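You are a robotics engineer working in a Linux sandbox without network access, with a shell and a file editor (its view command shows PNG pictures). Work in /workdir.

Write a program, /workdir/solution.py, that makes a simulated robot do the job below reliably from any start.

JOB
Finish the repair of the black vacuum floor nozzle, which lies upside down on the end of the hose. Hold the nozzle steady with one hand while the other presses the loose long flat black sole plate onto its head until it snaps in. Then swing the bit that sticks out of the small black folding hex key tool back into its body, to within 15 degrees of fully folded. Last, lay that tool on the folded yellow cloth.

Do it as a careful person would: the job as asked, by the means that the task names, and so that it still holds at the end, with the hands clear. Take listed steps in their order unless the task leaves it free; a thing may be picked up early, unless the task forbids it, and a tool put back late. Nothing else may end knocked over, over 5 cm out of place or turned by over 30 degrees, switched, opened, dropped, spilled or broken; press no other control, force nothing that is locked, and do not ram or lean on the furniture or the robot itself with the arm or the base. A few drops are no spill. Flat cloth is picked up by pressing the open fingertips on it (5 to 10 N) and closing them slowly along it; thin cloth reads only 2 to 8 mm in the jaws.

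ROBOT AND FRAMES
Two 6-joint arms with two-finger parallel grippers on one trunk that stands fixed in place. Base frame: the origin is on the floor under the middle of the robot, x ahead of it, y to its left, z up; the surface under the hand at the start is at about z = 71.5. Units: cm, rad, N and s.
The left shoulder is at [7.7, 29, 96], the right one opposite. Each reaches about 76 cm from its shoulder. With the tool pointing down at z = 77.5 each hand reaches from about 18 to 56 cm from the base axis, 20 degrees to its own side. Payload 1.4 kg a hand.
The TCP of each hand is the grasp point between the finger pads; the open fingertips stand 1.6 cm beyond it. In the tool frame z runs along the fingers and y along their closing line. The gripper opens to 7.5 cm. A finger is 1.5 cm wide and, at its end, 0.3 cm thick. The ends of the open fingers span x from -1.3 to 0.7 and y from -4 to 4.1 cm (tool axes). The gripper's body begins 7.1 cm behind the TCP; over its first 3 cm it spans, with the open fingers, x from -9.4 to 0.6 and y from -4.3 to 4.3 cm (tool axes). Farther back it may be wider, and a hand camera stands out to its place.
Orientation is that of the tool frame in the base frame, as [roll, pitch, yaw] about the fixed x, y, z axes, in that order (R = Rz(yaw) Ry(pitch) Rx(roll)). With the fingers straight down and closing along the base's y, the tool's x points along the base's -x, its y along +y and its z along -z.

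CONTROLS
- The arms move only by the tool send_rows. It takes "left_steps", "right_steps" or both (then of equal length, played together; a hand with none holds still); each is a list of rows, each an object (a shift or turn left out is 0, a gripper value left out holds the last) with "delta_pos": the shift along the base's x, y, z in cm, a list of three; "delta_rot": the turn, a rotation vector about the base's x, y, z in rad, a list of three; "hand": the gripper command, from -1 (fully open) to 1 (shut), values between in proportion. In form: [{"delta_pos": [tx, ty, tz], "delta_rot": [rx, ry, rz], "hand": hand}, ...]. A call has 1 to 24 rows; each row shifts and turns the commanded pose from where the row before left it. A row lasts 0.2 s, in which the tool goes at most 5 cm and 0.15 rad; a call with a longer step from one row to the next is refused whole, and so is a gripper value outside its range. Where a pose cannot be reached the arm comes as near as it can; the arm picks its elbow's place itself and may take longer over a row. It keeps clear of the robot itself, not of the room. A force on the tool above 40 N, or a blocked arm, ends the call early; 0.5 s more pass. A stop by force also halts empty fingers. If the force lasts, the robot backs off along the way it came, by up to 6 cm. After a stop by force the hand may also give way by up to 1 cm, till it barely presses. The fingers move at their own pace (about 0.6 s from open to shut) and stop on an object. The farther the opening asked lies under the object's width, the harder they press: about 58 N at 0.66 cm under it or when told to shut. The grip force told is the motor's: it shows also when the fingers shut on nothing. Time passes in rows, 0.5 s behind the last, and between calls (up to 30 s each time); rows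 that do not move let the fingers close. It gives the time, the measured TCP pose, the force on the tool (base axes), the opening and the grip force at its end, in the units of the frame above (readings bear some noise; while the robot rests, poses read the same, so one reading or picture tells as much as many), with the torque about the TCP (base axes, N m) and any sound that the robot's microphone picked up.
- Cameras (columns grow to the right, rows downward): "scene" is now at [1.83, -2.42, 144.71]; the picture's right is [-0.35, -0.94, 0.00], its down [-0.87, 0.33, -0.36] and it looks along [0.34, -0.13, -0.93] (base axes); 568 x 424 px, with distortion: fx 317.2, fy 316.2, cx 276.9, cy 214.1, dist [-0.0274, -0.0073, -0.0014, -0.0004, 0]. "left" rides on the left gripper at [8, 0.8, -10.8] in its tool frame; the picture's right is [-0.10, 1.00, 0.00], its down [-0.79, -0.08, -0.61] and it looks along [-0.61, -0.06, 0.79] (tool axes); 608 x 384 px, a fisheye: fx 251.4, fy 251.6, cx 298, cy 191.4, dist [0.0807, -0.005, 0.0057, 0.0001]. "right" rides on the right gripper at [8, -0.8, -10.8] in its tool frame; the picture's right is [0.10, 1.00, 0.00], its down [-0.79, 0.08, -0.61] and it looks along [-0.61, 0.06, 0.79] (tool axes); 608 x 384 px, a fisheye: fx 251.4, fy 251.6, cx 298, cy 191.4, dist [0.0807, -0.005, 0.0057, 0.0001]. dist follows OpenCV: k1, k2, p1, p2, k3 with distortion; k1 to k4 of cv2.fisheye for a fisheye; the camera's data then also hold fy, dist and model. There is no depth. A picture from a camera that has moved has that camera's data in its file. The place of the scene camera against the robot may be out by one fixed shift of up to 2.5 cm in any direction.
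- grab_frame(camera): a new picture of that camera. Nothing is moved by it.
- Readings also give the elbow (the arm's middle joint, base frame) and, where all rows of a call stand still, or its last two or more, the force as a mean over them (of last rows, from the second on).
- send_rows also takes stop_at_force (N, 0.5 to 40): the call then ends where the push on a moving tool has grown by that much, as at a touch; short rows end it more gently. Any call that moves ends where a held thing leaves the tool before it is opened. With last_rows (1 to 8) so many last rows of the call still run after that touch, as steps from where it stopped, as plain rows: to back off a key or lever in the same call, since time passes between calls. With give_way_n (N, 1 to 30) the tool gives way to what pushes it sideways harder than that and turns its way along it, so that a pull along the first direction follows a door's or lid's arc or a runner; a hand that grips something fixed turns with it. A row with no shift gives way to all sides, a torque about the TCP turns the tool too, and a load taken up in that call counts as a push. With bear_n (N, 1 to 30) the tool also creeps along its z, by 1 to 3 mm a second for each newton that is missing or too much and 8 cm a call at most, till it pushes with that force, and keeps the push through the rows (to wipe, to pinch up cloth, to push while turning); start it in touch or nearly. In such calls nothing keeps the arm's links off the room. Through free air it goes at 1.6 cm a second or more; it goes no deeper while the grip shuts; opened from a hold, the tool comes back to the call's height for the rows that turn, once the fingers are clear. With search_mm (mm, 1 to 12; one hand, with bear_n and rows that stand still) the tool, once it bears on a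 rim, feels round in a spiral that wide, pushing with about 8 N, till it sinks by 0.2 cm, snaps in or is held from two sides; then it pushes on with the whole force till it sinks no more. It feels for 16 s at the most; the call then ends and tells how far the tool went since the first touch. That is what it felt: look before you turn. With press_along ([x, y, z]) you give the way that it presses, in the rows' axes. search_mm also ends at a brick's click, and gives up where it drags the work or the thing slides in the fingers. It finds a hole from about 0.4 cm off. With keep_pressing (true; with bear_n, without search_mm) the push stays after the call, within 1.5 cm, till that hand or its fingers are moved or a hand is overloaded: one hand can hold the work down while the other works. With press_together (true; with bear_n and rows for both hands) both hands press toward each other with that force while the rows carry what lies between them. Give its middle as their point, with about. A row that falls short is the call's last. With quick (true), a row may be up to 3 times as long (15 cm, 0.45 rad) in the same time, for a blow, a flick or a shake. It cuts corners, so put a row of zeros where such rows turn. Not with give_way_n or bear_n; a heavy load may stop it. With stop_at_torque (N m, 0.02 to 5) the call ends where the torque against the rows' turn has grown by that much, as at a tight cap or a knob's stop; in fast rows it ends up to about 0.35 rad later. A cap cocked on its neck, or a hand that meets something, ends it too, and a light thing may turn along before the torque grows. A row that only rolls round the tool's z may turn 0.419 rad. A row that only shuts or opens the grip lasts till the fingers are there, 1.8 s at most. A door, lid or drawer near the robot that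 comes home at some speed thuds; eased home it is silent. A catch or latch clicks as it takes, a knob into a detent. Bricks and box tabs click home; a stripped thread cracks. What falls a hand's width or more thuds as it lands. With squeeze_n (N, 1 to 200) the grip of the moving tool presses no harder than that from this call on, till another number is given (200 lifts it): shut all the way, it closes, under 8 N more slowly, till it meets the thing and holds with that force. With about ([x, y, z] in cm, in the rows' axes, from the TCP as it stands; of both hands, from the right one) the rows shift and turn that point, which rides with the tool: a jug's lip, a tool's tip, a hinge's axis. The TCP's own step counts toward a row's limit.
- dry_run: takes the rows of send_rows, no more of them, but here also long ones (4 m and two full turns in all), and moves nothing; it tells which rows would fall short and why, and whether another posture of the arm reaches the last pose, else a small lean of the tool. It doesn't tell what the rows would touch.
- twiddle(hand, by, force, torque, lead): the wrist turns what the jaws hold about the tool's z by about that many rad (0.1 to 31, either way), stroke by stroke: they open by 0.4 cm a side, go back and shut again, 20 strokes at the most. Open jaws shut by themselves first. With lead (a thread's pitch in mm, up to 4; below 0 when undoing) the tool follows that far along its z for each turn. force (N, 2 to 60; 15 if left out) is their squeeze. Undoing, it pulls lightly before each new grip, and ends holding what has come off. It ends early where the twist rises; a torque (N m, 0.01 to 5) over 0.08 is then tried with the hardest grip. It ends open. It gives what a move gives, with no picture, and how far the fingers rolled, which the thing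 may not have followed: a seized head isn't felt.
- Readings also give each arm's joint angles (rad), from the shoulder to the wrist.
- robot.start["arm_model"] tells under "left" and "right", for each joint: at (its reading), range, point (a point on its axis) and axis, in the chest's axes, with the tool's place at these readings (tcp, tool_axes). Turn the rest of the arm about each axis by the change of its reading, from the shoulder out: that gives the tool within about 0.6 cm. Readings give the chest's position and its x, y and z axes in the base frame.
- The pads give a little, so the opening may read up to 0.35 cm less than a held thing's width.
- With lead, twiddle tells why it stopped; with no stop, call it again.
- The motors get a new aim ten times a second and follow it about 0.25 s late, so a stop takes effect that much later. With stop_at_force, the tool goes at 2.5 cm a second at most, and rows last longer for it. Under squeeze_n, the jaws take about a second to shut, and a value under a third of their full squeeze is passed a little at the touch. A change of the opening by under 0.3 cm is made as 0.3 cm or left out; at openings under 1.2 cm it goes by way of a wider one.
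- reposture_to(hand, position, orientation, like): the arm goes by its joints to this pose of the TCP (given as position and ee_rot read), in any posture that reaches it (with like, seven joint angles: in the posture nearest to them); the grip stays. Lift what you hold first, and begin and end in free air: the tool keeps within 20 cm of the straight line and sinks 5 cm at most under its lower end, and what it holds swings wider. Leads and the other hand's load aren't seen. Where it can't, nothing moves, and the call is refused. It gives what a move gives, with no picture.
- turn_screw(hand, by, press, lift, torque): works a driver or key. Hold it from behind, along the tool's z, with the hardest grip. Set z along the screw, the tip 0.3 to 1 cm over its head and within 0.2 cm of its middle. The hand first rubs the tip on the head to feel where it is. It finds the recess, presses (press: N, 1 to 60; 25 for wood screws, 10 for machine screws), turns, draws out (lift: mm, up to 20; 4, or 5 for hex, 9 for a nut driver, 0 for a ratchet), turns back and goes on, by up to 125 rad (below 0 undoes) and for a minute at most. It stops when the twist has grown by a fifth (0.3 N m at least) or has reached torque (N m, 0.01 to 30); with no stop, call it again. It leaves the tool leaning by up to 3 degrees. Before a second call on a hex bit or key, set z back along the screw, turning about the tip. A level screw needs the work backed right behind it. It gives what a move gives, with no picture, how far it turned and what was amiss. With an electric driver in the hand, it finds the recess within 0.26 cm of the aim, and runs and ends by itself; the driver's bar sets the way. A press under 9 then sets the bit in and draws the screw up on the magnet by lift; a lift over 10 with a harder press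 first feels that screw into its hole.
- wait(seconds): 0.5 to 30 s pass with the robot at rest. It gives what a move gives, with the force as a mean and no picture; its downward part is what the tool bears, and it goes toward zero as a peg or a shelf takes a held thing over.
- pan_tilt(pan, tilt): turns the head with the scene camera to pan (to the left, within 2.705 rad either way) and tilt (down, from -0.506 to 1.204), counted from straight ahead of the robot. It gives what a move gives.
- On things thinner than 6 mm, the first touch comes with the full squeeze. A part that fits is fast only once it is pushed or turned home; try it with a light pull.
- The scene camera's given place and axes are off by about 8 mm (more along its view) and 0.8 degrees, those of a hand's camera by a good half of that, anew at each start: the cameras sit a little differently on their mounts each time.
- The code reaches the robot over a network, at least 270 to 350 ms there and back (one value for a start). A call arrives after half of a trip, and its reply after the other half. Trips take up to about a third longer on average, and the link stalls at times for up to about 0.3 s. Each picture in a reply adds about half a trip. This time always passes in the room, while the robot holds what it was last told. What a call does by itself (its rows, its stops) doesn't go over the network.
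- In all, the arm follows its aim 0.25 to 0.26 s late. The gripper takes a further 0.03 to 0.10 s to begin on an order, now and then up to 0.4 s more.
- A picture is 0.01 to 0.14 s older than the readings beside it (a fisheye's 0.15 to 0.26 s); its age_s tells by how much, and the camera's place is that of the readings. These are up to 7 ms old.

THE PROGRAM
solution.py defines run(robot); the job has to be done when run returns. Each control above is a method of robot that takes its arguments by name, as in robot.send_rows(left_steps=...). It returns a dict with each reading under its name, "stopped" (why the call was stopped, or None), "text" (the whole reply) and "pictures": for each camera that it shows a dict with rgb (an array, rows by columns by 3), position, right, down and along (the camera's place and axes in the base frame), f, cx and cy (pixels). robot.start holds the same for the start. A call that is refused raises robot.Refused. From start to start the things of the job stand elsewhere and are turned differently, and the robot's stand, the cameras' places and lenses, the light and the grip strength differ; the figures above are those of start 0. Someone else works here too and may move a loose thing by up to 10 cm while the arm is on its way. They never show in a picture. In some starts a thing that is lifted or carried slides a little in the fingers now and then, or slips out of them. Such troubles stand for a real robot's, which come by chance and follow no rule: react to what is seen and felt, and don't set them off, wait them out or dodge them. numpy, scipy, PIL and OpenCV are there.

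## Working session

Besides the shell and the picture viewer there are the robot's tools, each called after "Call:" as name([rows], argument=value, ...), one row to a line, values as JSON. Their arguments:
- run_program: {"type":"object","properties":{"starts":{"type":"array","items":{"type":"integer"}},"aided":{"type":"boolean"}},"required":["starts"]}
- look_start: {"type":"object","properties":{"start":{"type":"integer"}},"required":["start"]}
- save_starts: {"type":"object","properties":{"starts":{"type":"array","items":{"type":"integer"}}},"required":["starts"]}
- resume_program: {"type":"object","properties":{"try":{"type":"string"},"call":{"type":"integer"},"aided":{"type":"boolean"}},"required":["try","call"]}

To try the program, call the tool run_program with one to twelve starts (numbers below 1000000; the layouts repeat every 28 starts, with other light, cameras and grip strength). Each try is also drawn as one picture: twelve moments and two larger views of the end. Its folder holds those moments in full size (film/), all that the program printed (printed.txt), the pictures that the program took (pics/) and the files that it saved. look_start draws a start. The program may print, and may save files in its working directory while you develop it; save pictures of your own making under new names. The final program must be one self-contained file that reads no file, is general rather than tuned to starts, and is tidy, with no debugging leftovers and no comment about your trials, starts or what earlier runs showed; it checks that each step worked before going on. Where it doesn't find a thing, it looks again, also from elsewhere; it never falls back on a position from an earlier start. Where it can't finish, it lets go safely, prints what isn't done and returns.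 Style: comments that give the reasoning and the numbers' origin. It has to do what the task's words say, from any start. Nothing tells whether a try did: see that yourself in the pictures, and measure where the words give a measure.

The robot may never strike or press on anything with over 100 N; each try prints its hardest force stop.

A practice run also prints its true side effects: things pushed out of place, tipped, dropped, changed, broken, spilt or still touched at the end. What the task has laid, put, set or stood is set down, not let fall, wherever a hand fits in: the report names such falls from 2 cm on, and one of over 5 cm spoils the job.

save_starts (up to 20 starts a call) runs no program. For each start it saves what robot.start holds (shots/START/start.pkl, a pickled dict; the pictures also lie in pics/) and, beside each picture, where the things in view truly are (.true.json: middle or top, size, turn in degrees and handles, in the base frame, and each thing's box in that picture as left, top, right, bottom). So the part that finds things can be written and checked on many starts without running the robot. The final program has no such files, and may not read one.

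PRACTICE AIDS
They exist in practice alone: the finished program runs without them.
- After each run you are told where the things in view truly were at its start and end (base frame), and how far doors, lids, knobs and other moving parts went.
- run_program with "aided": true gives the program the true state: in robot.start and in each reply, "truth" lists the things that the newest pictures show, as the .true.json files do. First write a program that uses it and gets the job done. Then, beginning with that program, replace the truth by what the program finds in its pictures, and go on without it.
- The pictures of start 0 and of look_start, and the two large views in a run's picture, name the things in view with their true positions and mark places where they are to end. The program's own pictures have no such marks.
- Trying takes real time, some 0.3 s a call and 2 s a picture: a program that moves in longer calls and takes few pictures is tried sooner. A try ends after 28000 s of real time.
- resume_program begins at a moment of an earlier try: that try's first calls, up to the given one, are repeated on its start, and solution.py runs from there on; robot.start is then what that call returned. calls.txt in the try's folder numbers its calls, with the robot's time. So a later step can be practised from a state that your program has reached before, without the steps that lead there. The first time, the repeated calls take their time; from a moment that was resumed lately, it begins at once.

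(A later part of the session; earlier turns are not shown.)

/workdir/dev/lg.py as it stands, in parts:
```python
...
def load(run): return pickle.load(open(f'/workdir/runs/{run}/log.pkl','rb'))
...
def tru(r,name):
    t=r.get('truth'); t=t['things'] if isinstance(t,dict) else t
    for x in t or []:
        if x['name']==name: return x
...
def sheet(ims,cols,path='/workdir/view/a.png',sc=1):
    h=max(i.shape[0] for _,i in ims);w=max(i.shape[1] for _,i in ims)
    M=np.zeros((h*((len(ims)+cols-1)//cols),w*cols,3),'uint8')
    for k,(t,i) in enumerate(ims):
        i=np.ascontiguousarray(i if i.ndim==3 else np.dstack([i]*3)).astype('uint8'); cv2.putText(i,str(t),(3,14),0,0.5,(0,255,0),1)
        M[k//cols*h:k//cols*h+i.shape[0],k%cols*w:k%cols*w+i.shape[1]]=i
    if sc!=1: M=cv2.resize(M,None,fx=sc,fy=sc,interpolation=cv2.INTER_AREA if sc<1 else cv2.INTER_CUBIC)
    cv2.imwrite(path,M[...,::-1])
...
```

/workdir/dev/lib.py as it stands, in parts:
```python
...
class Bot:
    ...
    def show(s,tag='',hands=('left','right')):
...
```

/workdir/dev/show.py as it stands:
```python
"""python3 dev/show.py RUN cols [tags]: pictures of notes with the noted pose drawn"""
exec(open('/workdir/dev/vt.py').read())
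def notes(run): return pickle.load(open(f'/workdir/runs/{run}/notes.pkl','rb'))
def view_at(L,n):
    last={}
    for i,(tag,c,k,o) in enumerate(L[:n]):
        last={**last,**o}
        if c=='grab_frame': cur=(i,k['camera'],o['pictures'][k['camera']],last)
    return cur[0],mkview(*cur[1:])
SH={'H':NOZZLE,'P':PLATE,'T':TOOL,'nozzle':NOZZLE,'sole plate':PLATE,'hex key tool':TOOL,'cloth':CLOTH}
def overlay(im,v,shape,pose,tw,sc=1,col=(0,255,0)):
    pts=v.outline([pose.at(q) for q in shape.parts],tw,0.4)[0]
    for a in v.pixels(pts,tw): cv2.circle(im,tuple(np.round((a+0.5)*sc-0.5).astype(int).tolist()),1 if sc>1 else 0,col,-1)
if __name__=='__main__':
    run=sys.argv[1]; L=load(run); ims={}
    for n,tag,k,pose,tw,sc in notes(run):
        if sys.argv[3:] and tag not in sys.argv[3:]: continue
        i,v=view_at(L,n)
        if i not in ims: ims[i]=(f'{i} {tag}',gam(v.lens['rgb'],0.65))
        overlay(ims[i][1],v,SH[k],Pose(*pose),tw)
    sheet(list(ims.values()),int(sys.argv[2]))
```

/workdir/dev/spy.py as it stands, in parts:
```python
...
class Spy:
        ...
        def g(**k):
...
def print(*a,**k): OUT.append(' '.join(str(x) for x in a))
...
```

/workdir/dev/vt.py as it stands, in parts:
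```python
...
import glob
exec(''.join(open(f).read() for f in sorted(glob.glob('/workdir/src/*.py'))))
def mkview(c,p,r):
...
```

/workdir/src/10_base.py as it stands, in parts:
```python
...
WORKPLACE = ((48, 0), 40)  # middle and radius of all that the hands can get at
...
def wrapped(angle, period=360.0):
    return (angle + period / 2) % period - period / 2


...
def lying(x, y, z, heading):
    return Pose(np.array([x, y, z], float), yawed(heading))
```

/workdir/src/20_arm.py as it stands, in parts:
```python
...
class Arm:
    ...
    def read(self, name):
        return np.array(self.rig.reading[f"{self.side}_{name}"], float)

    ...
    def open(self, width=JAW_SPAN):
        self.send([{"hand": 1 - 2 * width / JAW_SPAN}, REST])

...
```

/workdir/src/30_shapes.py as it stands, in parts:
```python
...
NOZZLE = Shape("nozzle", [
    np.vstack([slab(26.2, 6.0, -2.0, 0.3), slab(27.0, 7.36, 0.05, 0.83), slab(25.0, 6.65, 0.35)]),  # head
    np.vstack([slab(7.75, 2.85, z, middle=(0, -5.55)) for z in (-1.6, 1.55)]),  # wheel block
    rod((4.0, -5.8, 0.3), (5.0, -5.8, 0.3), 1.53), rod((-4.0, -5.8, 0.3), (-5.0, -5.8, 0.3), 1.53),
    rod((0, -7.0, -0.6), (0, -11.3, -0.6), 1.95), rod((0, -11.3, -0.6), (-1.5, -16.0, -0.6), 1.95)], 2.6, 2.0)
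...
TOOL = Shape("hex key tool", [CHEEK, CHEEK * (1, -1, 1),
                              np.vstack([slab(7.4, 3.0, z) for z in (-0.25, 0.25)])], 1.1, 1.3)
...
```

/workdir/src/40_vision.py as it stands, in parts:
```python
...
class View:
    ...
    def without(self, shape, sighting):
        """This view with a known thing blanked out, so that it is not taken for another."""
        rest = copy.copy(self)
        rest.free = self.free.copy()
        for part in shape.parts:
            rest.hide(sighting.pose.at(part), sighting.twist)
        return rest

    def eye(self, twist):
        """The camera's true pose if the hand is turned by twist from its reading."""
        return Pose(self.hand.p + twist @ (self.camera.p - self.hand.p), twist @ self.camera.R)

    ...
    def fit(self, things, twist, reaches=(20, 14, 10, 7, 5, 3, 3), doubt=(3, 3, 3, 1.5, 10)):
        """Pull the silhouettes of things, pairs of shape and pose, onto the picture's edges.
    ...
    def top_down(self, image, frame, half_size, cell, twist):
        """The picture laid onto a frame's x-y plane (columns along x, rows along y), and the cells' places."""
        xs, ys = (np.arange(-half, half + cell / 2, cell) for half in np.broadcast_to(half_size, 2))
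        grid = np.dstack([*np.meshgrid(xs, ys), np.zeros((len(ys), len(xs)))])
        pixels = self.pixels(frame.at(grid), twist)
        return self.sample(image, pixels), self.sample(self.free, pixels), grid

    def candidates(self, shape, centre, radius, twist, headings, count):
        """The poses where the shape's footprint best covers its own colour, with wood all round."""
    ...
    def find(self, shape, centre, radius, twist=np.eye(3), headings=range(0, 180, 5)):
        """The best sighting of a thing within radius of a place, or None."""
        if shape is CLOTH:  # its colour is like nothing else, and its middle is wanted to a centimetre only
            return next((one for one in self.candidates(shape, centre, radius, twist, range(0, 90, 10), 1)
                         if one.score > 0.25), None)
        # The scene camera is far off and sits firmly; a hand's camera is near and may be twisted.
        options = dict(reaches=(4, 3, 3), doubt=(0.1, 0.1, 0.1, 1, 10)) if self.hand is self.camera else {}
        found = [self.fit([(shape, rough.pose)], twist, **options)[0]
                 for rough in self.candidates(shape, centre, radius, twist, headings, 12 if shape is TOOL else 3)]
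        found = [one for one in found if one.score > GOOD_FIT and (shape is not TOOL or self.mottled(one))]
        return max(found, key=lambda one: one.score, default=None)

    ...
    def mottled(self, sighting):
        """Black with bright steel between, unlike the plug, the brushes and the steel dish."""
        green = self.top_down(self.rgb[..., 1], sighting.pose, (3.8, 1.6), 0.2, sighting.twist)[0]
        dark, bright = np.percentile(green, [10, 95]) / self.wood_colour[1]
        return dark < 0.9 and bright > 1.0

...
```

```bash
cd /workdir && sed -n '/scene hex/,$p' runs/032_start9/out.txt | sed 's/tw \[[^]]*\]//' | cut -c1-130 | head -64; for s in 2 0 9 23 5 14; do echo == $s; grep -E "TRUE plate|press|bear|nudge|touch at" runs/032_start$s/out.txt | cut -c1-110; done
```

```text
86 scene hex key tool 0.61 [ 62.56 -11.05  72.39] 61.9  err [-0.73 -0.2  -0.21] -17.1
90 tool hex key tool 0.80 [ 62.5  -10.06  71.65] 74.7  err [ 0.23  0.05 -0.95] -4.3
   bit [ 0.54 -0.02] (np.True_, np.True_)
   drag [-3.45 -7.22  0.  ] 1.2
93 near hex key tool 0.72 [ 62.21 -10.07  71.83] 75.2  err [ 0.17  0.33 -0.77] -3.8
   bridge [ 0.02 -0.04  0.58] [3.8 1.9 9.7]
105 tool hex key tool 0.83 [ 60.17 -14.77  71.9 ] 71.7  err [-0.    0.14 -0.7 ] -5.3
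   bit [ 0.31 -0.  ] (np.True_, np.True_)
   drag [-1.96 -3.49  0.  ] 3.6
108 near hex key tool 0.78 [ 59.9  -14.66  71.79] 72.0  err [ 0.05  0.42 -0.81] -5.0
   bridge [ 0.06 -0.03  0.65] [ 2.3  0.6 10.7]
120 tool hex key tool 0.86 [ 59.71 -15.79  71.94] 67.4  err [-0.28 -0.1  -0.66] -5.6
   bit [ 0.12 -0.01] (np.False_, np.True_)
123 tool hex key tool 0.83 [ 59.46 -15.27  71.76] 67.9  err [ 0.15  0.29 -0.84] -5.1
   bit [ 0.47 -0.01] (np.True_, np.True_)
   spot [ 45.46 -10.27  71.76] 117 5.480698 44.1177395580935
129 near hex key tool 0.78 [ 59.56 -15.93  71.95] 68.2  err [-0.46  0.01 -0.65] -4.8
folding the bit: the right hand is held 1.1 cm off its goal
156 scene hex key tool 0.49 [ 52.35 -10.08  72.46] 33.6  err [-0.51 -0.15 -0.14] 17.6
160 tool hex key tool 0.74 [52.73 -9.91 72.14] 11.6  err [-0.09 -0.09 -0.46] -4.4
   bit [0.04 0.51] (np.True_, np.True_)
   spot [ 45.73 -10.91  72.14] 116 5.682656 44.076239985123614
167 near hex key tool 0.75 [ 52.28 -10.03  72.34] -168.7  err [-0.56 -0.07 -0.26] -4.7
172 !! ['rise', 'carry_tool'] None stopped in row 4 (right hand): the held thing left the tool; the commanded pose is now the meas
folding the bit: stopped in row 4 (right hand): the held thing left the tool; the commanded pose is now the measured one
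178 scene hex key tool 0.47 [ 22.16 -15.79  72.47] 77.4  err [-29.54   3.07  -0.13] 61.4
folding the bit: the right hand does not see the hex key tool near [ 22. -16.  72.]
186 scene hex key tool 0.85 [ 51.06 -11.46  72.41] 12.7  err [-0.56 -0.74 -0.19] -3.3
190 tool hex key tool 0.81 [ 51.67 -11.09  71.97] 10.6  err [ 0.13 -0.55 -0.63] -5.4
   bit [0.03 0.57] (np.True_, np.True_)
   spot [ 46.67 -11.09  71.97] 115 6.01812 44.84898752089518
197 near hex key tool 0.69 [ 50.99 -10.82  72.27] -169.4  err [-0.46 -0.09 -0.33] -5.4
214 setdown TRUE bit 178.0 ([46.5, -11.6, 72.7], -151.0, 176)
221 tool hex key tool 0.72 [ 46.46 -12.02  71.91] 115.8  err [ 0.34 -0.25 -0.69] -4.2
   bit [ 0.75 -0.02] (np.True_, np.True_)
   spot [ 45.46 -10.02  71.91] 117 5.299303 44.221757225886414
232 near hex key tool 0.69 [ 46.72 -12.29  72.06] 115.8  err [ 0.71 -0.15 -0.54] -4.2
253 start TRUE bit 135.5 ([45.8, -11.5, 78.0], -151.0, 94)
254 flat TRUE bit 117.3 ([46.0, -9.5, 72.6], -150.0, 178)
258 released TRUE bit 117.3 ([45.7, -9.7, 72.6], -152.0, 179)
262 tool hex key tool 0.79 [45.54 -9.77 71.92] 112.9  err [-0.02 -0.18 -0.68] -5.1
   bit [0.08 0.02] (np.True_, np.True_)
265 near hex key tool 0.66 [45.08 -9.87 72.19] 113.5  err [-0.14 -0.63 -0.41] -4.5
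   bridge [-0.44 -0.14 -0.83] [ 0.1 -0.2 11.3]
270 fingertip TRUE bit 117.4 ([45.4, -9.8, 72.6], -152.0, 179)
276 scene cloth 0.92 [ 39.  -25.   73.5] 50.0  err [1.13 0.28 0.  ] 5.0
278 scene hex key tool 0.90 [ 44.86 -10.94  72.34] 121.3  err [ 0.71 -0.67 -0.26] 2.3
282 tool hex key tool 0.81 [ 44.75 -10.22  71.72] 113.3  err [ 0.02 -0.42 -0.88] -5.7
   bit [0.07 0.04] (np.True_, np.True_)
285 near hex key tool 0.70 [ 45.34 -10.78  72.3 ] 113.8  err [ 0.8  -0.17 -0.3 ] -5.2
293 cloth cloth 0.45 [ 37.5 -24.5  73.5] 40.0  err [ 1.84 -1.13  0.  ] -5.0
296 setdown TRUE bit 117.4 ([37.5, -24.6, 74.7], 104.0, 177)
303 tool hex key tool 0.69 [ 36.51 -23.98  74.77] 7.4  err [ 0.86 -0.65  0.17] -6.6
   bit [ 1.03 -0.  ] (np.True_, np.True_)
307 scene hex key tool 0.91 [ 38.23 -26.53  72.53] 10.9  err [-0.19  2.24 -2.07] -3.1
311 tool hex key tool 0.77 [ 37.12 -24.03  74.73] 7.0  err [ 0.28 -0.45  0.13] -7.0
   bit [ 0.96 -0.  ] (np.True_, np.True_)
   spot [42.12 -9.03 74.73] 120 4.5174537 41.76123303028664
319 near hex key tool 0.79 [ 36.92 -24.36  74.28] 7.3  err [ 0.55 -0.18 -0.32] -6.7
329 start TRUE bit 117.4 ([42.5, -11.0, 80.1], -147.0, 95)
330 flat TRUE bit 117.5 ([42.0, -8.9, 73.7], -145.0, 173)
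333 released TRUE bit 118.2 ([41.8, -9.2, 72.6], -142.0, 179)
337 tool hex key tool 0.79 [42.43 -8.77 72.24] 120.4  err [ 0.04  0.76 -0.36] -7.6
   bit [ 0.03 -0.  ] (np.True_, np.True_)
== 2
53 top TRUE plate in head [0.2  0.11 0.  ] 0.2
   nudge -0.5 [-0.35  0.    0.  ]
   touch at [-25.78 -18.96   0.16]
72 top TRUE plate in head [-0.03  0.14  0.  ] 0.2
   touch at [-25.62 -19.18   0.01]
   press [-2.19 -0.68  1.5 ] [-3.6  1.4 16.3] 
82 !! ['press_plate', 'fit_plate'] snap stopped in row 14 (left hand): the arm was blocked; the commanded pose
== 0
54 top TRUE plate in head [-0.02  0.1   0.  ] 0.4
   touch at [-2.45 -9.69  0.44]
60 !! ['press_plate', 'fit_plate'] snap None
   press [-1.17  0.39  2.03] [ 0.9 -2.7 19.1] snap
68 top TRUE plate in head [-0.02  0.1  -0.1 ] 0.4
== 9
61 top TRUE plate in head [0. 0. 0.] 1.0
   touch at [-15.1   -9.8    0.24]
67 !! ['press_plate', 'fit_plate'] snap None
   press [-1.35 -0.56  1.31] [ 0.9  0.6 19.6] snap
75 top TRUE plate in head [ 0.   0.  -0.1] 1.0
== 23
50 top TRUE plate in head [0.06 0.08 0.  ] -1.0
   touch at [-21.55 -14.3   -2.7 ]
56 !! ['press_plate', 'fit_plate'] snap None
   press [-0.84 -0.52  2.03] [-0.3  0.6 21.3] snap
65 top TRUE plate in head [ 0.06  0.08 -0.1 ] -1.0
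== 5
58 top TRUE plate in head [ 0.25 -0.17  0.2 ] -1.0
   nudge -0.5 [-0.3   0.26  0.  ]
   touch at [-13.68 -11.83  14.84]
76 top TRUE plate in head [0.28 0.05 0.  ] -0.0
   nudge -0.5 [-0.25  0.    0.  ]
   touch at [-15.74  -8.72   0.2 ]
93 top TRUE plate in head [0.28 0.05 0.  ] -0.0
   nudge -0.5 [-0.25  0.    0.  ]
   touch at [-22.75 -12.59   0.46]
   touch at [-22.75 -12.59   0.46]
   press [-2.27 -1.18  0.3 ] [-3.5  1.7 16.4] 
111 !! ['press_plate', 'fit_plate'] snap None
   bear [-0.68  0.36 -0.64] [-2.93 -1.46 -0.12] [-1.6  1.3 26.2] snap
119 top TRUE plate in head [ 0.06  0.08 -0.1 ] -0.0
== 14
65 top TRUE plate in head [-0.06 -0.44  0.2 ] 1.0
   nudge -0.5 [-0.05  0.65  0.  ]
   touch at [-15.04  -9.88   0.02]
80 top TRUE plate in head [-0.03  0.14  0.  ] -1.0
   touch at [-15.    -9.94   0.2 ]
87 !! ['press_plate', 'fit_plate'] snap None
   press [-0.77 -0.28  2.3 ] [ 1.5  0.1 20.3] snap
95 top TRUE plate in head [ 0.06  0.08 -0.1 ] -1.0
```

View /workdir/runs/032_start9/film.png

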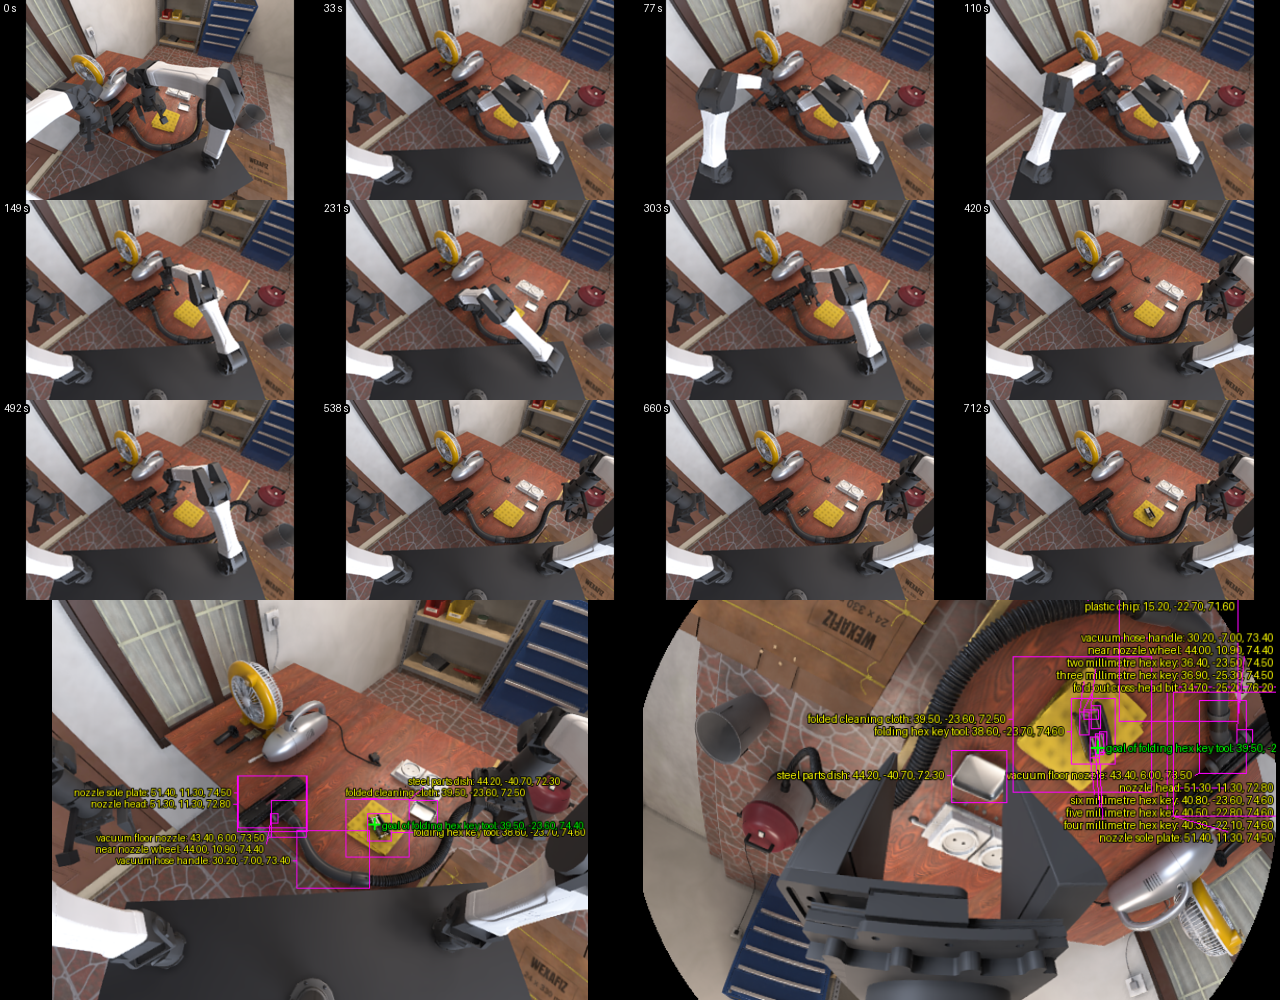

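```bash
cd /workdir && cat > dev/calls.py <<'E'
"""python3 dev/calls.py RUN from to side [thing ...]"""
exec(open('/workdir/dev/vt.py').read())
L=load(sys.argv[1]); side=sys.argv[4]
for i in range(int(sys.argv[2]),int(sys.argv[3])):
    tag,n,k,o=L[i]
    if side+'_position' not in o: continue
    R=Rotation.from_euler('xyz',o[side+'_ee_rot']).as_matrix()
    ts=[(tru(o,x) or {}) for x in sys.argv[5:]] if 'truth' in o else []
    print(i,tag[:28],np.array(o[side+'_position']),'z',R[:,2],'F',np.array(o[side+'_force']),o[side+'_width'],*[(t.get('centre'),t.get('yaw'),t.get('tilt',t.get('now'))) for t in ts if t])
E
python3 dev/calls.py 032_start9 133 152 right "vacuum floor nozzle" "folding hex key tool"; ls runs/032_start9/film runs/032_start9/pics | head -20
```

```text
133 settle<grasp_tool [ 59.25 -16.54  73.  ] z [ 0.13  0.44 -0.89] F [-0.3 -0.3  3.4] 6.01 ([45.2, 2.1, 73.5], 105.0, 90) ([59.7, -15.5, 72.6], -17.0, 1)
134 settle<grasp_tool [ 59.25 -16.52  72.98] z [ 0.13  0.44 -0.89] F [ 2.7 -0.1  4.2] 6.01 ([45.2, 2.1, 73.5], 105.0, 90) ([59.7, -15.5, 72.6], -17.0, 1)
135 settle<grasp_tool [ 59.25 -16.54  72.98] z [ 0.13  0.44 -0.89] F [2.4 0.2 5.8] 6.01 ([45.2, 2.1, 73.5], 105.0, 90) ([59.7, -15.5, 72.6], -17.0, 1)
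136 shut<grasp_tool [ 59.3  -16.53  72.98] z [ 0.13  0.44 -0.89] F [-3.8 -0.6  4.6] 4.06 ([45.2, 2.1, 73.5], 105.0, 90) ([59.7, -15.5, 72.6], -17.0, 1)
137 rise<carry_tool [ 58.33 -17.01  74.54] z [ 0.1   0.42 -0.9 ] F [ 0.1  0.7 -4. ] 4.06 ([45.2, 2.1, 73.5], 105.0, 90) ([58.6, -16.0, 73.9], -17.0, 4)
138 rise<carry_tool [ 58.66 -17.01  78.35] z [ 0.11  0.42 -0.9 ] F [ 1.5  0.3 -3.4] 4.06 ([45.2, 2.1, 73.5], 105.0, 90) ([59.0, -15.9, 77.8], -17.0, 3)
139 travel<carry_tool [ 45.62 -11.36  79.02] z [-0.31  0.38 -0.87] F [ 5.6  1.9 -2.5] 4.06 ([45.2, 2.1, 73.5], 105.0, 90) ([45.3, -10.3, 78.4], 30.0, 3)
140 travel<fold_on_table [ 45.55 -11.12  81.29] z [ 0.35 -0.74 -0.58] F [-4.4 -6.4  3.3] 4.06 ([45.2, 2.1, 73.5], 105.0, 90) ([45.4, -12.0, 79.3], 29.0, 84)
141 settle<fold_on_table [ 45.99 -10.88  81.26] z [ 0.37 -0.74 -0.56] F [-2.1 -4.   3.9] 4.06 ([45.2, 2.1, 73.5], 105.0, 90) ([45.9, -11.7, 79.3], 30.0, 85)
142 settle<fold_on_table [ 45.99 -10.82  81.17] z [ 0.38 -0.75 -0.54] F [-4.8 -4.6  7.3] 4.06 ([45.2, 2.1, 73.5], 105.0, 90) ([45.9, -11.6, 79.4], 30.0, 86)
143 settle<fold_on_table [ 46.   -10.84  81.1 ] z [ 0.38 -0.75 -0.54] F [-0.3  3.8  6.9] 4.06 ([45.2, 2.1, 73.5], 105.0, 90) ([45.9, -11.6, 79.4], 30.0, 86)
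144 settle<fold_on_table [ 45.96 -10.93  81.08] z [ 0.38 -0.74 -0.55] F [0.8 4.7 6.1] 4.06 ([45.2, 2.1, 73.5], 105.0, 90) ([45.8, -11.7, 79.4], 30.0, 86)
145 settle<fold_on_table [ 45.98 -11.08  81.08] z [ 0.37 -0.74 -0.57] F [1.7 4.5 5.4] 4.06 ([45.2, 2.1, 73.5], 105.0, 90) ([45.9, -11.8, 79.3], 30.0, 85)
146 settle<fold_on_table [ 45.98 -11.09  81.08] z [ 0.37 -0.74 -0.57] F [-1.   0.4  5.4] 4.06 ([45.2, 2.1, 73.5], 105.0, 90) ([45.9, -11.8, 79.3], 30.0, 85)
147 settle<fold_on_table [ 46.01 -11.05  81.09] z [ 0.35 -0.74 -0.58] F [-0.5  0.8  6.6] 4.06 ([45.2, 2.1, 73.5], 105.0, 90) ([45.9, -11.8, 79.3], 29.0, 84)
148 park<clear_hands [ 46.01 -11.05  81.08] z [ 0.35 -0.74 -0.58] F [-0.3  1.1  6.3] 4.06 ([45.2, 2.1, 73.5], 105.0, 90) ([45.9, -11.8, 79.3], 29.0, 84)
149 open<park [ 45.83 -10.87  80.27] z [ 0.34 -0.72 -0.6 ] F [-1.3 -0.8  6.5] 6.24 ([45.2, 2.2, 73.5], 105.0, 90) ([52.7, -9.5, 72.9], -73.0, 173)
150 rise<park [ 45.46 -11.06  80.13] z [ 0.32 -0.71 -0.63] F [ 1.4  1.1 -1.3] 6.24 ([45.2, 2.2, 73.5], 105.0, 90) ([52.8, -9.8, 72.6], -74.0, 179)
151 rise<park [ 45.37 -11.02  82.49] z [ 0.31 -0.71 -0.63] F [ 0.2 -0.6 -2. ] 6.24 ([45.2, 2.2, 73.5], 105.0, 90) ([52.8, -9.8, 72.6], -74.0, 179)
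runs/032_start9/film:
00_0s.png
01_33s.png
02_77s.png
03_110s.png
04_149s.png
05_231s.png
06_303s.png
07_420s.png
08_492s.png
09_538s.png
10_660s.png
11_712s.png

runs/032_start9/pics:
000_left.json
000_left.png
000_right.json
000_right.png
000_scene.json
```

```bash
cd /workdir && cat > dev/scn.py <<'E'
"""collect scene pictures with tool truth; evaluate the finder"""
exec(open('/workdir/dev/show.py').read().split("if __name__")[0])
from multiprocessing import Pool
def job(run):
    L=load(run); out=[]
    for n,tag,k,pose,tw,sc in notes(run):
        if tag!='scene' or k!='hex key tool': continue
        i,v=view_at(L,n); t=tru(L[i][3],'folding hex key tool') if 'truth' in L[i][3] else None
        if not t: continue
        nz=v.find(NOZZLE,*WORKPLACE,headings=range(0,360,5)); w=v.without(NOZZLE,nz) if nz else v
        s=w.find(TOOL,*WORKPLACE)
        cs=w.candidates(TOOL,*WORKPLACE,np.eye(3),range(0,180,5),12)
        d=[np.linalg.norm(c.pose.p[:2]-t['centre'][:2]) for c in cs]; j=int(np.argmin(d))
        f=w.fit([(TOOL,cs[j].pose)],np.eye(3),reaches=(4,3,3),doubt=(.1,.1,.1,1,10))[0]
        out.append(f"{run} {i} tilt {t['tilt']} "+(f"found {s.score:.2f} d {np.linalg.norm(s.pose.p[:2]-t['centre'][:2]):.1f} dh {wrapped(s.pose.heading-t['yaw']-90,180):.0f}" if s else 'NONE')+f" | cand#{j} {cs[j].score:.2f} d {d[j]:.1f} dh {wrapped(cs[j].pose.heading-t['yaw']-90,180):.0f} fit {f.score:.2f} mottled {w.mottled(f)}")
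    return out
if __name__=='__main__':
    import os
    with Pool(os.cpu_count()) as p:
        for o in p.map(job,sys.argv[1:]): print('\n'.join(o))
E
nproc; time python3 dev/scn.py $(cd runs; ls -d 030_start21 030_start0 032*); python3 - <<'E'
exec(open('/workdir/dev/show.py').read().split("if __name__")[0])
L=load('032_start9'); ims=[]
for i in (86,156,178,186):
    v=view_at(L,i+1)[1]; t=tru(L[i][3],'folding hex key tool'); fr=lying(*t['centre'],0)
    ims.append((i,gam(np.clip(v.top_down(v.rgb,fr,10,0.07,np.eye(3))[0],0,255),0.7)))
    ims.append((i,np.clip(128+127*v.top_down(v.ground,fr,10,0.07,np.eye(3))[0],0,255)))
sheet(ims,4)
E
```

```text
2
030_start0 149 tilt 1 found 0.84 d 2.5 dh -0 | cand#3 0.57 d 3.0 dh 4 fit 0.84 mottled True
030_start0 182 tilt 1 found 0.91 d 2.5 dh 1 | cand#2 0.60 d 2.7 dh 7 fit 0.91 mottled True
030_start21 137 tilt 1 found 0.76 d 2.0 dh -1 | cand#0 0.71 d 2.1 dh -27 fit 0.76 mottled True
030_start21 161 tilt 1 found 0.79 d 1.9 dh -1 | cand#0 0.74 d 2.0 dh -28 fit 0.79 mottled True
030_start21 249 tilt 1 found 0.91 d 2.1 dh 2 | cand#0 0.72 d 2.0 dh 28 fit 0.91 mottled True
030_start21 272 tilt 1 found 0.89 d 2.0 dh 3 | cand#0 0.74 d 2.1 dh 28 fit 0.89 mottled True
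032_start0 78 tilt 1 found 0.84 d 2.6 dh 0 | cand#3 0.58 d 2.7 dh 4 fit 0.84 mottled True
032_start0 144 tilt 1 found 0.86 d 2.5 dh 1 | cand#1 0.65 d 2.2 dh 13 fit 0.86 mottled True
032_start14 106 tilt 1 found 0.74 d 1.5 dh -0 | cand#5 0.54 d 1.6 dh -5 fit 0.74 mottled True
032_start14 156 tilt 1 found 0.84 d 1.5 dh 2 | cand#1 0.60 d 1.8 dh 20 fit 0.84 mottled True
032_start2 94 tilt 1 found 0.83 d 0.9 dh 0 | cand#3 0.58 d 0.7 dh -5 fit 0.83 mottled True
032_start2 209 tilt 1 found 0.73 d 1.0 dh 9 | cand#2 0.63 d 0.9 dh 32 fit 0.73 mottled True
032_start23 76 tilt 1 found 0.71 d 2.9 dh 3 | cand#3 0.54 d 2.4 dh 11 fit 0.71 mottled True
032_start23 130 tilt 1 found 0.64 d 2.8 dh 7 | cand#3 0.56 d 3.3 dh 29 fit 0.64 mottled True
032_start5 131 tilt 1 found 0.88 d 1.4 dh 1 | cand#0 0.74 d 1.5 dh 15 fit 0.88 mottled True
032_start5 177 tilt 1 found 0.95 d 1.4 dh 3 | cand#0 0.76 d 1.2 dh 21 fit 0.95 mottled True
032_start9 86 tilt 1 found 0.61 d 1.2 dh -17 | cand#0 0.67 d 0.7 dh -34 fit 0.61 mottled True
032_start9 156 tilt 179 found 0.51 d 0.9 dh 15 | cand#2 0.61 d 0.4 dh 29 fit 0.51 mottled True
032_start9 178 tilt 179 NONE | cand#1 0.63 d 0.4 dh 29 fit 0.40 mottled True
032_start9 186 tilt 179 found 0.85 d 0.8 dh -3 | cand#1 0.62 d 0.4 dh -11 fit 0.85 mottled True
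032_start9 278 tilt 179 found 0.90 d 0.9 dh 2 | cand#1 0.65 d 1.1 dh 16 fit 0.90 mottled True
032_start9 307 tilt 179 found 0.93 d 2.2 dh -3 | cand#5 0.51 d 1.5 dh -9 fit 0.93 mottled True
032_start9 353 tilt 179 found 0.85 d 0.8 dh 1 | cand#0 0.65 d 1.2 dh 7 fit 0.85 mottled True
032_start9 389 tilt 179 found 0.87 d 2.3 dh -1 | cand#5 0.51 d 1.7 dh -11 fit 0.87 mottled True
032_start9 434 tilt 179 found 0.86 d 0.9 dh 2 | cand#0 0.67 d 1.0 dh 8 fit 0.86 mottled True
real	0m14.553s
user	0m20.743s
sys	0m0.355s
```

View /workdir/view/a.png

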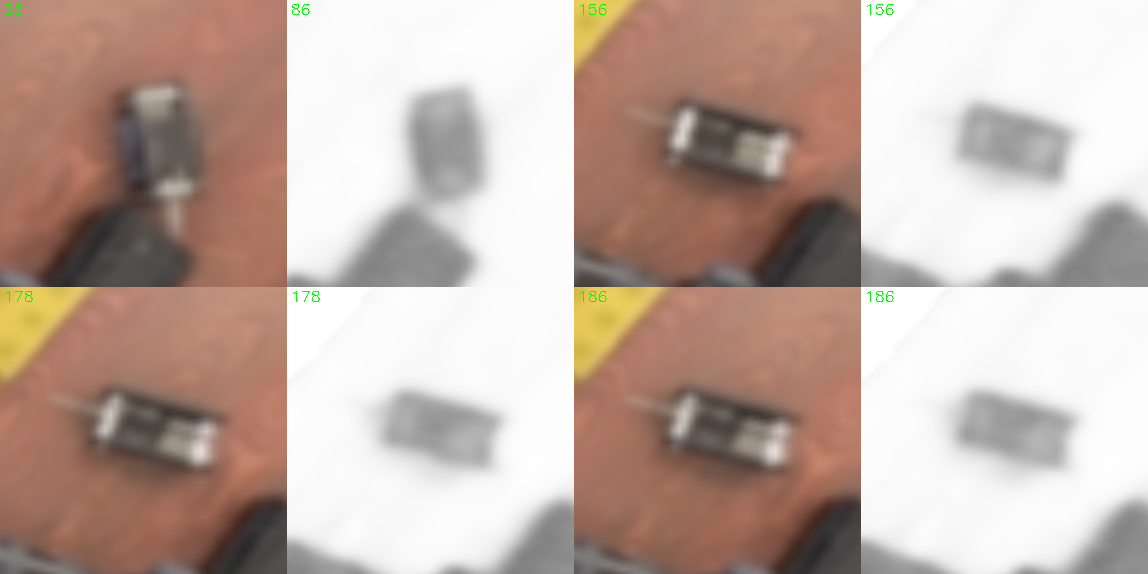

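```bash
cd /workdir && cat > dev/ed.py <<'E'
def sub(path,a,b,n=1):
    s=open(path).read(); assert s.count(a)>=1,(path,a); open(path,'w').write(s.replace(a,b,n))
def between(path,a,b,new):
    s=open(path).read(); i=s.index(a); j=s.index(b,i) if b else len(s); open(path,'w').write(s[:i]+new+s[j:])
B,A,S,V,F,P,T,C,R=['/workdir/src/'+x+'.py' for x in '10_base 20_arm 30_shapes 40_vision 50_find 60_plate 70_tool 80_cloth 90_run'.split()]
E
python3 - <<'E'
exec(open('dev/ed.py').read())
sub(V,'dict(reaches=(4, 3, 3), doubt=(0.1, 0.1, 0.1, 1, 10))','dict(reaches=(6, 6, 5, 4, 3, 3), doubt=(0.1, 0.1, 0.1, 1, 30))')
sub('dev/scn.py','reaches=(4,3,3),doubt=(.1,.1,.1,1,10)','reaches=(6,6,5,4,3,3),doubt=(.1,.1,.1,1,30)')
sub('dev/scn.py','''mottled {w.mottled(f)}")''','''mottled {w.mottled(f)} best false "+str(max([round(g.score,2) for g in (w.fit([(TOOL,c.pose)],np.eye(3),reaches=(6,6,5,4,3,3),doubt=(.1,.1,.1,1,30))[0] for c,dd in zip(cs,d) if dd>7) if w.mottled(g)],default=0)))''')
E
python3 dev/scn.py $(cd runs; ls -d 030_start21 030_start0 032*) | cut -c1-140
```

```text
030_start0 149 tilt 1 found 0.84 d 2.5 dh -0 | cand#3 0.57 d 3.0 dh 4 fit 0.84 mottled True best false 0.51
030_start0 182 tilt 1 found 0.91 d 2.5 dh 0 | cand#2 0.60 d 2.7 dh 7 fit 0.91 mottled True best false 0.61
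030_start21 137 tilt 1 found 0.81 d 2.0 dh 1 | cand#0 0.71 d 2.1 dh -27 fit 0.81 mottled True best false 0.28
030_start21 161 tilt 1 found 0.80 d 1.9 dh 0 | cand#0 0.74 d 2.0 dh -28 fit 0.80 mottled True best false 0.21
030_start21 249 tilt 1 found 0.97 d 2.2 dh 0 | cand#0 0.72 d 2.0 dh 28 fit 0.97 mottled True best false 0.25
030_start21 272 tilt 1 found 0.94 d 2.1 dh 0 | cand#0 0.74 d 2.1 dh 28 fit 0.94 mottled True best false 0.29
032_start0 78 tilt 1 found 0.84 d 2.6 dh -0 | cand#3 0.58 d 2.7 dh 4 fit 0.84 mottled True best false 0.53
032_start0 144 tilt 1 found 0.86 d 2.5 dh 0 | cand#1 0.65 d 2.2 dh 13 fit 0.86 mottled True best false 0.51
032_start14 106 tilt 1 found 0.75 d 1.5 dh 0 | cand#5 0.54 d 1.6 dh -5 fit 0.75 mottled True best false 0.33
032_start14 156 tilt 1 found 0.88 d 1.4 dh -1 | cand#1 0.60 d 1.8 dh 20 fit 0.88 mottled True best false 0.33
032_start2 94 tilt 1 found 0.83 d 0.9 dh 1 | cand#3 0.58 d 0.7 dh -5 fit 0.83 mottled True best false 0.51
032_start2 209 tilt 1 found 0.88 d 1.0 dh 3 | cand#2 0.63 d 0.9 dh 32 fit 0.88 mottled True best false 0.54
032_start23 76 tilt 1 found 0.74 d 2.9 dh 1 | cand#3 0.54 d 2.4 dh 11 fit 0.74 mottled True best false 0.69
032_start23 130 tilt 1 found 0.84 d 2.9 dh -0 | cand#3 0.56 d 3.3 dh 29 fit 0.84 mottled True best false 0.32
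032_start5 131 tilt 1 found 0.88 d 1.4 dh -0 | cand#0 0.74 d 1.5 dh 15 fit 0.88 mottled True best false 0.57
032_start5 177 tilt 1 found 0.97 d 1.4 dh 1 | cand#0 0.76 d 1.2 dh 21 fit 0.97 mottled True best false 0.54
032_start9 86 tilt 1 found 0.83 d 1.0 dh 0 | cand#0 0.67 d 0.7 dh -34 fit 0.83 mottled True best false 0.39
032_start9 156 tilt 179 found 0.81 d 0.8 dh -1 | cand#2 0.61 d 0.4 dh 29 fit 0.81 mottled True best false 0.31
032_start9 178 tilt 179 found 0.84 d 0.8 dh -2 | cand#1 0.63 d 0.4 dh 29 fit 0.84 mottled True best false 0.4
032_start9 186 tilt 179 found 0.85 d 0.8 dh -2 | cand#1 0.62 d 0.4 dh -11 fit 0.85 mottled True best false 0.41
032_start9 278 tilt 179 found 0.90 d 0.9 dh 1 | cand#1 0.65 d 1.1 dh 16 fit 0.90 mottled True best false 0.52
032_start9 307 tilt 179 found 0.92 d 2.2 dh -2 | cand#5 0.51 d 1.5 dh -9 fit 0.92 mottled True best false 0.53
032_start9 353 tilt 179 found 0.86 d 0.8 dh 1 | cand#0 0.65 d 1.2 dh 7 fit 0.86 mottled True best false 0.51
032_start9 389 tilt 179 found 0.87 d 2.4 dh 1 | cand#5 0.51 d 1.7 dh -11 fit 0.87 mottled True best false 0.3
032_start9 434 tilt 179 found 0.86 d 0.9 dh 1 | cand#0 0.67 d 1.0 dh 8 fit 0.86 mottled True best false 0.49
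```

```bash
cd /workdir && python3 - <<'E'
exec(open('/workdir/dev/show.py').read().split("if __name__")[0])
ims=[]
for run,i in (('032_start23',76),('030_start0',182),('032_start5',131),('032_start2',209),('032_start9',307)):
    L=load(run); v=view_at(L,i+1)[1]; t=tru(L[i][3],'folding hex key tool')
    nz=v.find(NOZZLE,*WORKPLACE,headings=range(0,360,5)); w=v.without(NOZZLE,nz)
    fs=[(w.fit([(TOOL,c.pose)],np.eye(3),reaches=(6,6,5,4,3,3),doubt=(.1,.1,.1,1,30))[0],c) for c in w.candidates(TOOL,*WORKPLACE,np.eye(3),range(0,180,5),12)]
    fs=sorted([f for f in fs if w.mottled(f[0])],key=lambda f:-f[0].score)[:2]
    for f,c in fs:
        g=w.top_down(w.rgb[...,1],f.pose,(3.8,1.6),0.2,f.twist)[0]
        ims.append((f'{f.score:.2f} c{c.score:.2f} z{f.pose.p[2]:.1f}',gam(np.clip(v.top_down(v.rgb,f.pose,10,0.1,np.eye(3))[0],0,255),0.7)))
        print(run,f.pose.p,round(f.score,2),round(c.score,2),np.percentile(g,[10,95])/w.wood_colour[1])
sheet(ims,6)
E
```

```text
032_start23 [ 58.33 -15.98  72.4 ] 0.74 0.54 [0.34 1.48]
032_start23 [86.52 16.72 72.73] 0.69 0.39 [0.37 1.29]
030_start0 [ 51.06 -11.26  72.39] 0.91 0.6 [0.62 1.76]
030_start0 [51.78 40.74 72.7 ] 0.61 0.51 [0.24 1.05]
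032_start5 [ 56.44 -11.84  72.29] 0.88 0.74 [0.61 1.33]
032_start5 [ 21.92 -14.04  72.49] 0.57 0.56 [0.5  1.02]
032_start2 [ 49.92 -14.34  72.28] 0.88 0.63 [0.7  1.66]
032_start2 [ 26.33 -19.8   72.45] 0.54 0.65 [0.56 1.12]
032_start9 [ 39.34 -25.62  72.53] 0.92 0.51 [0.69 2.13]
032_start9 [ 23.55 -14.21  72.43] 0.53 0.55 [0.46 1.06]
```

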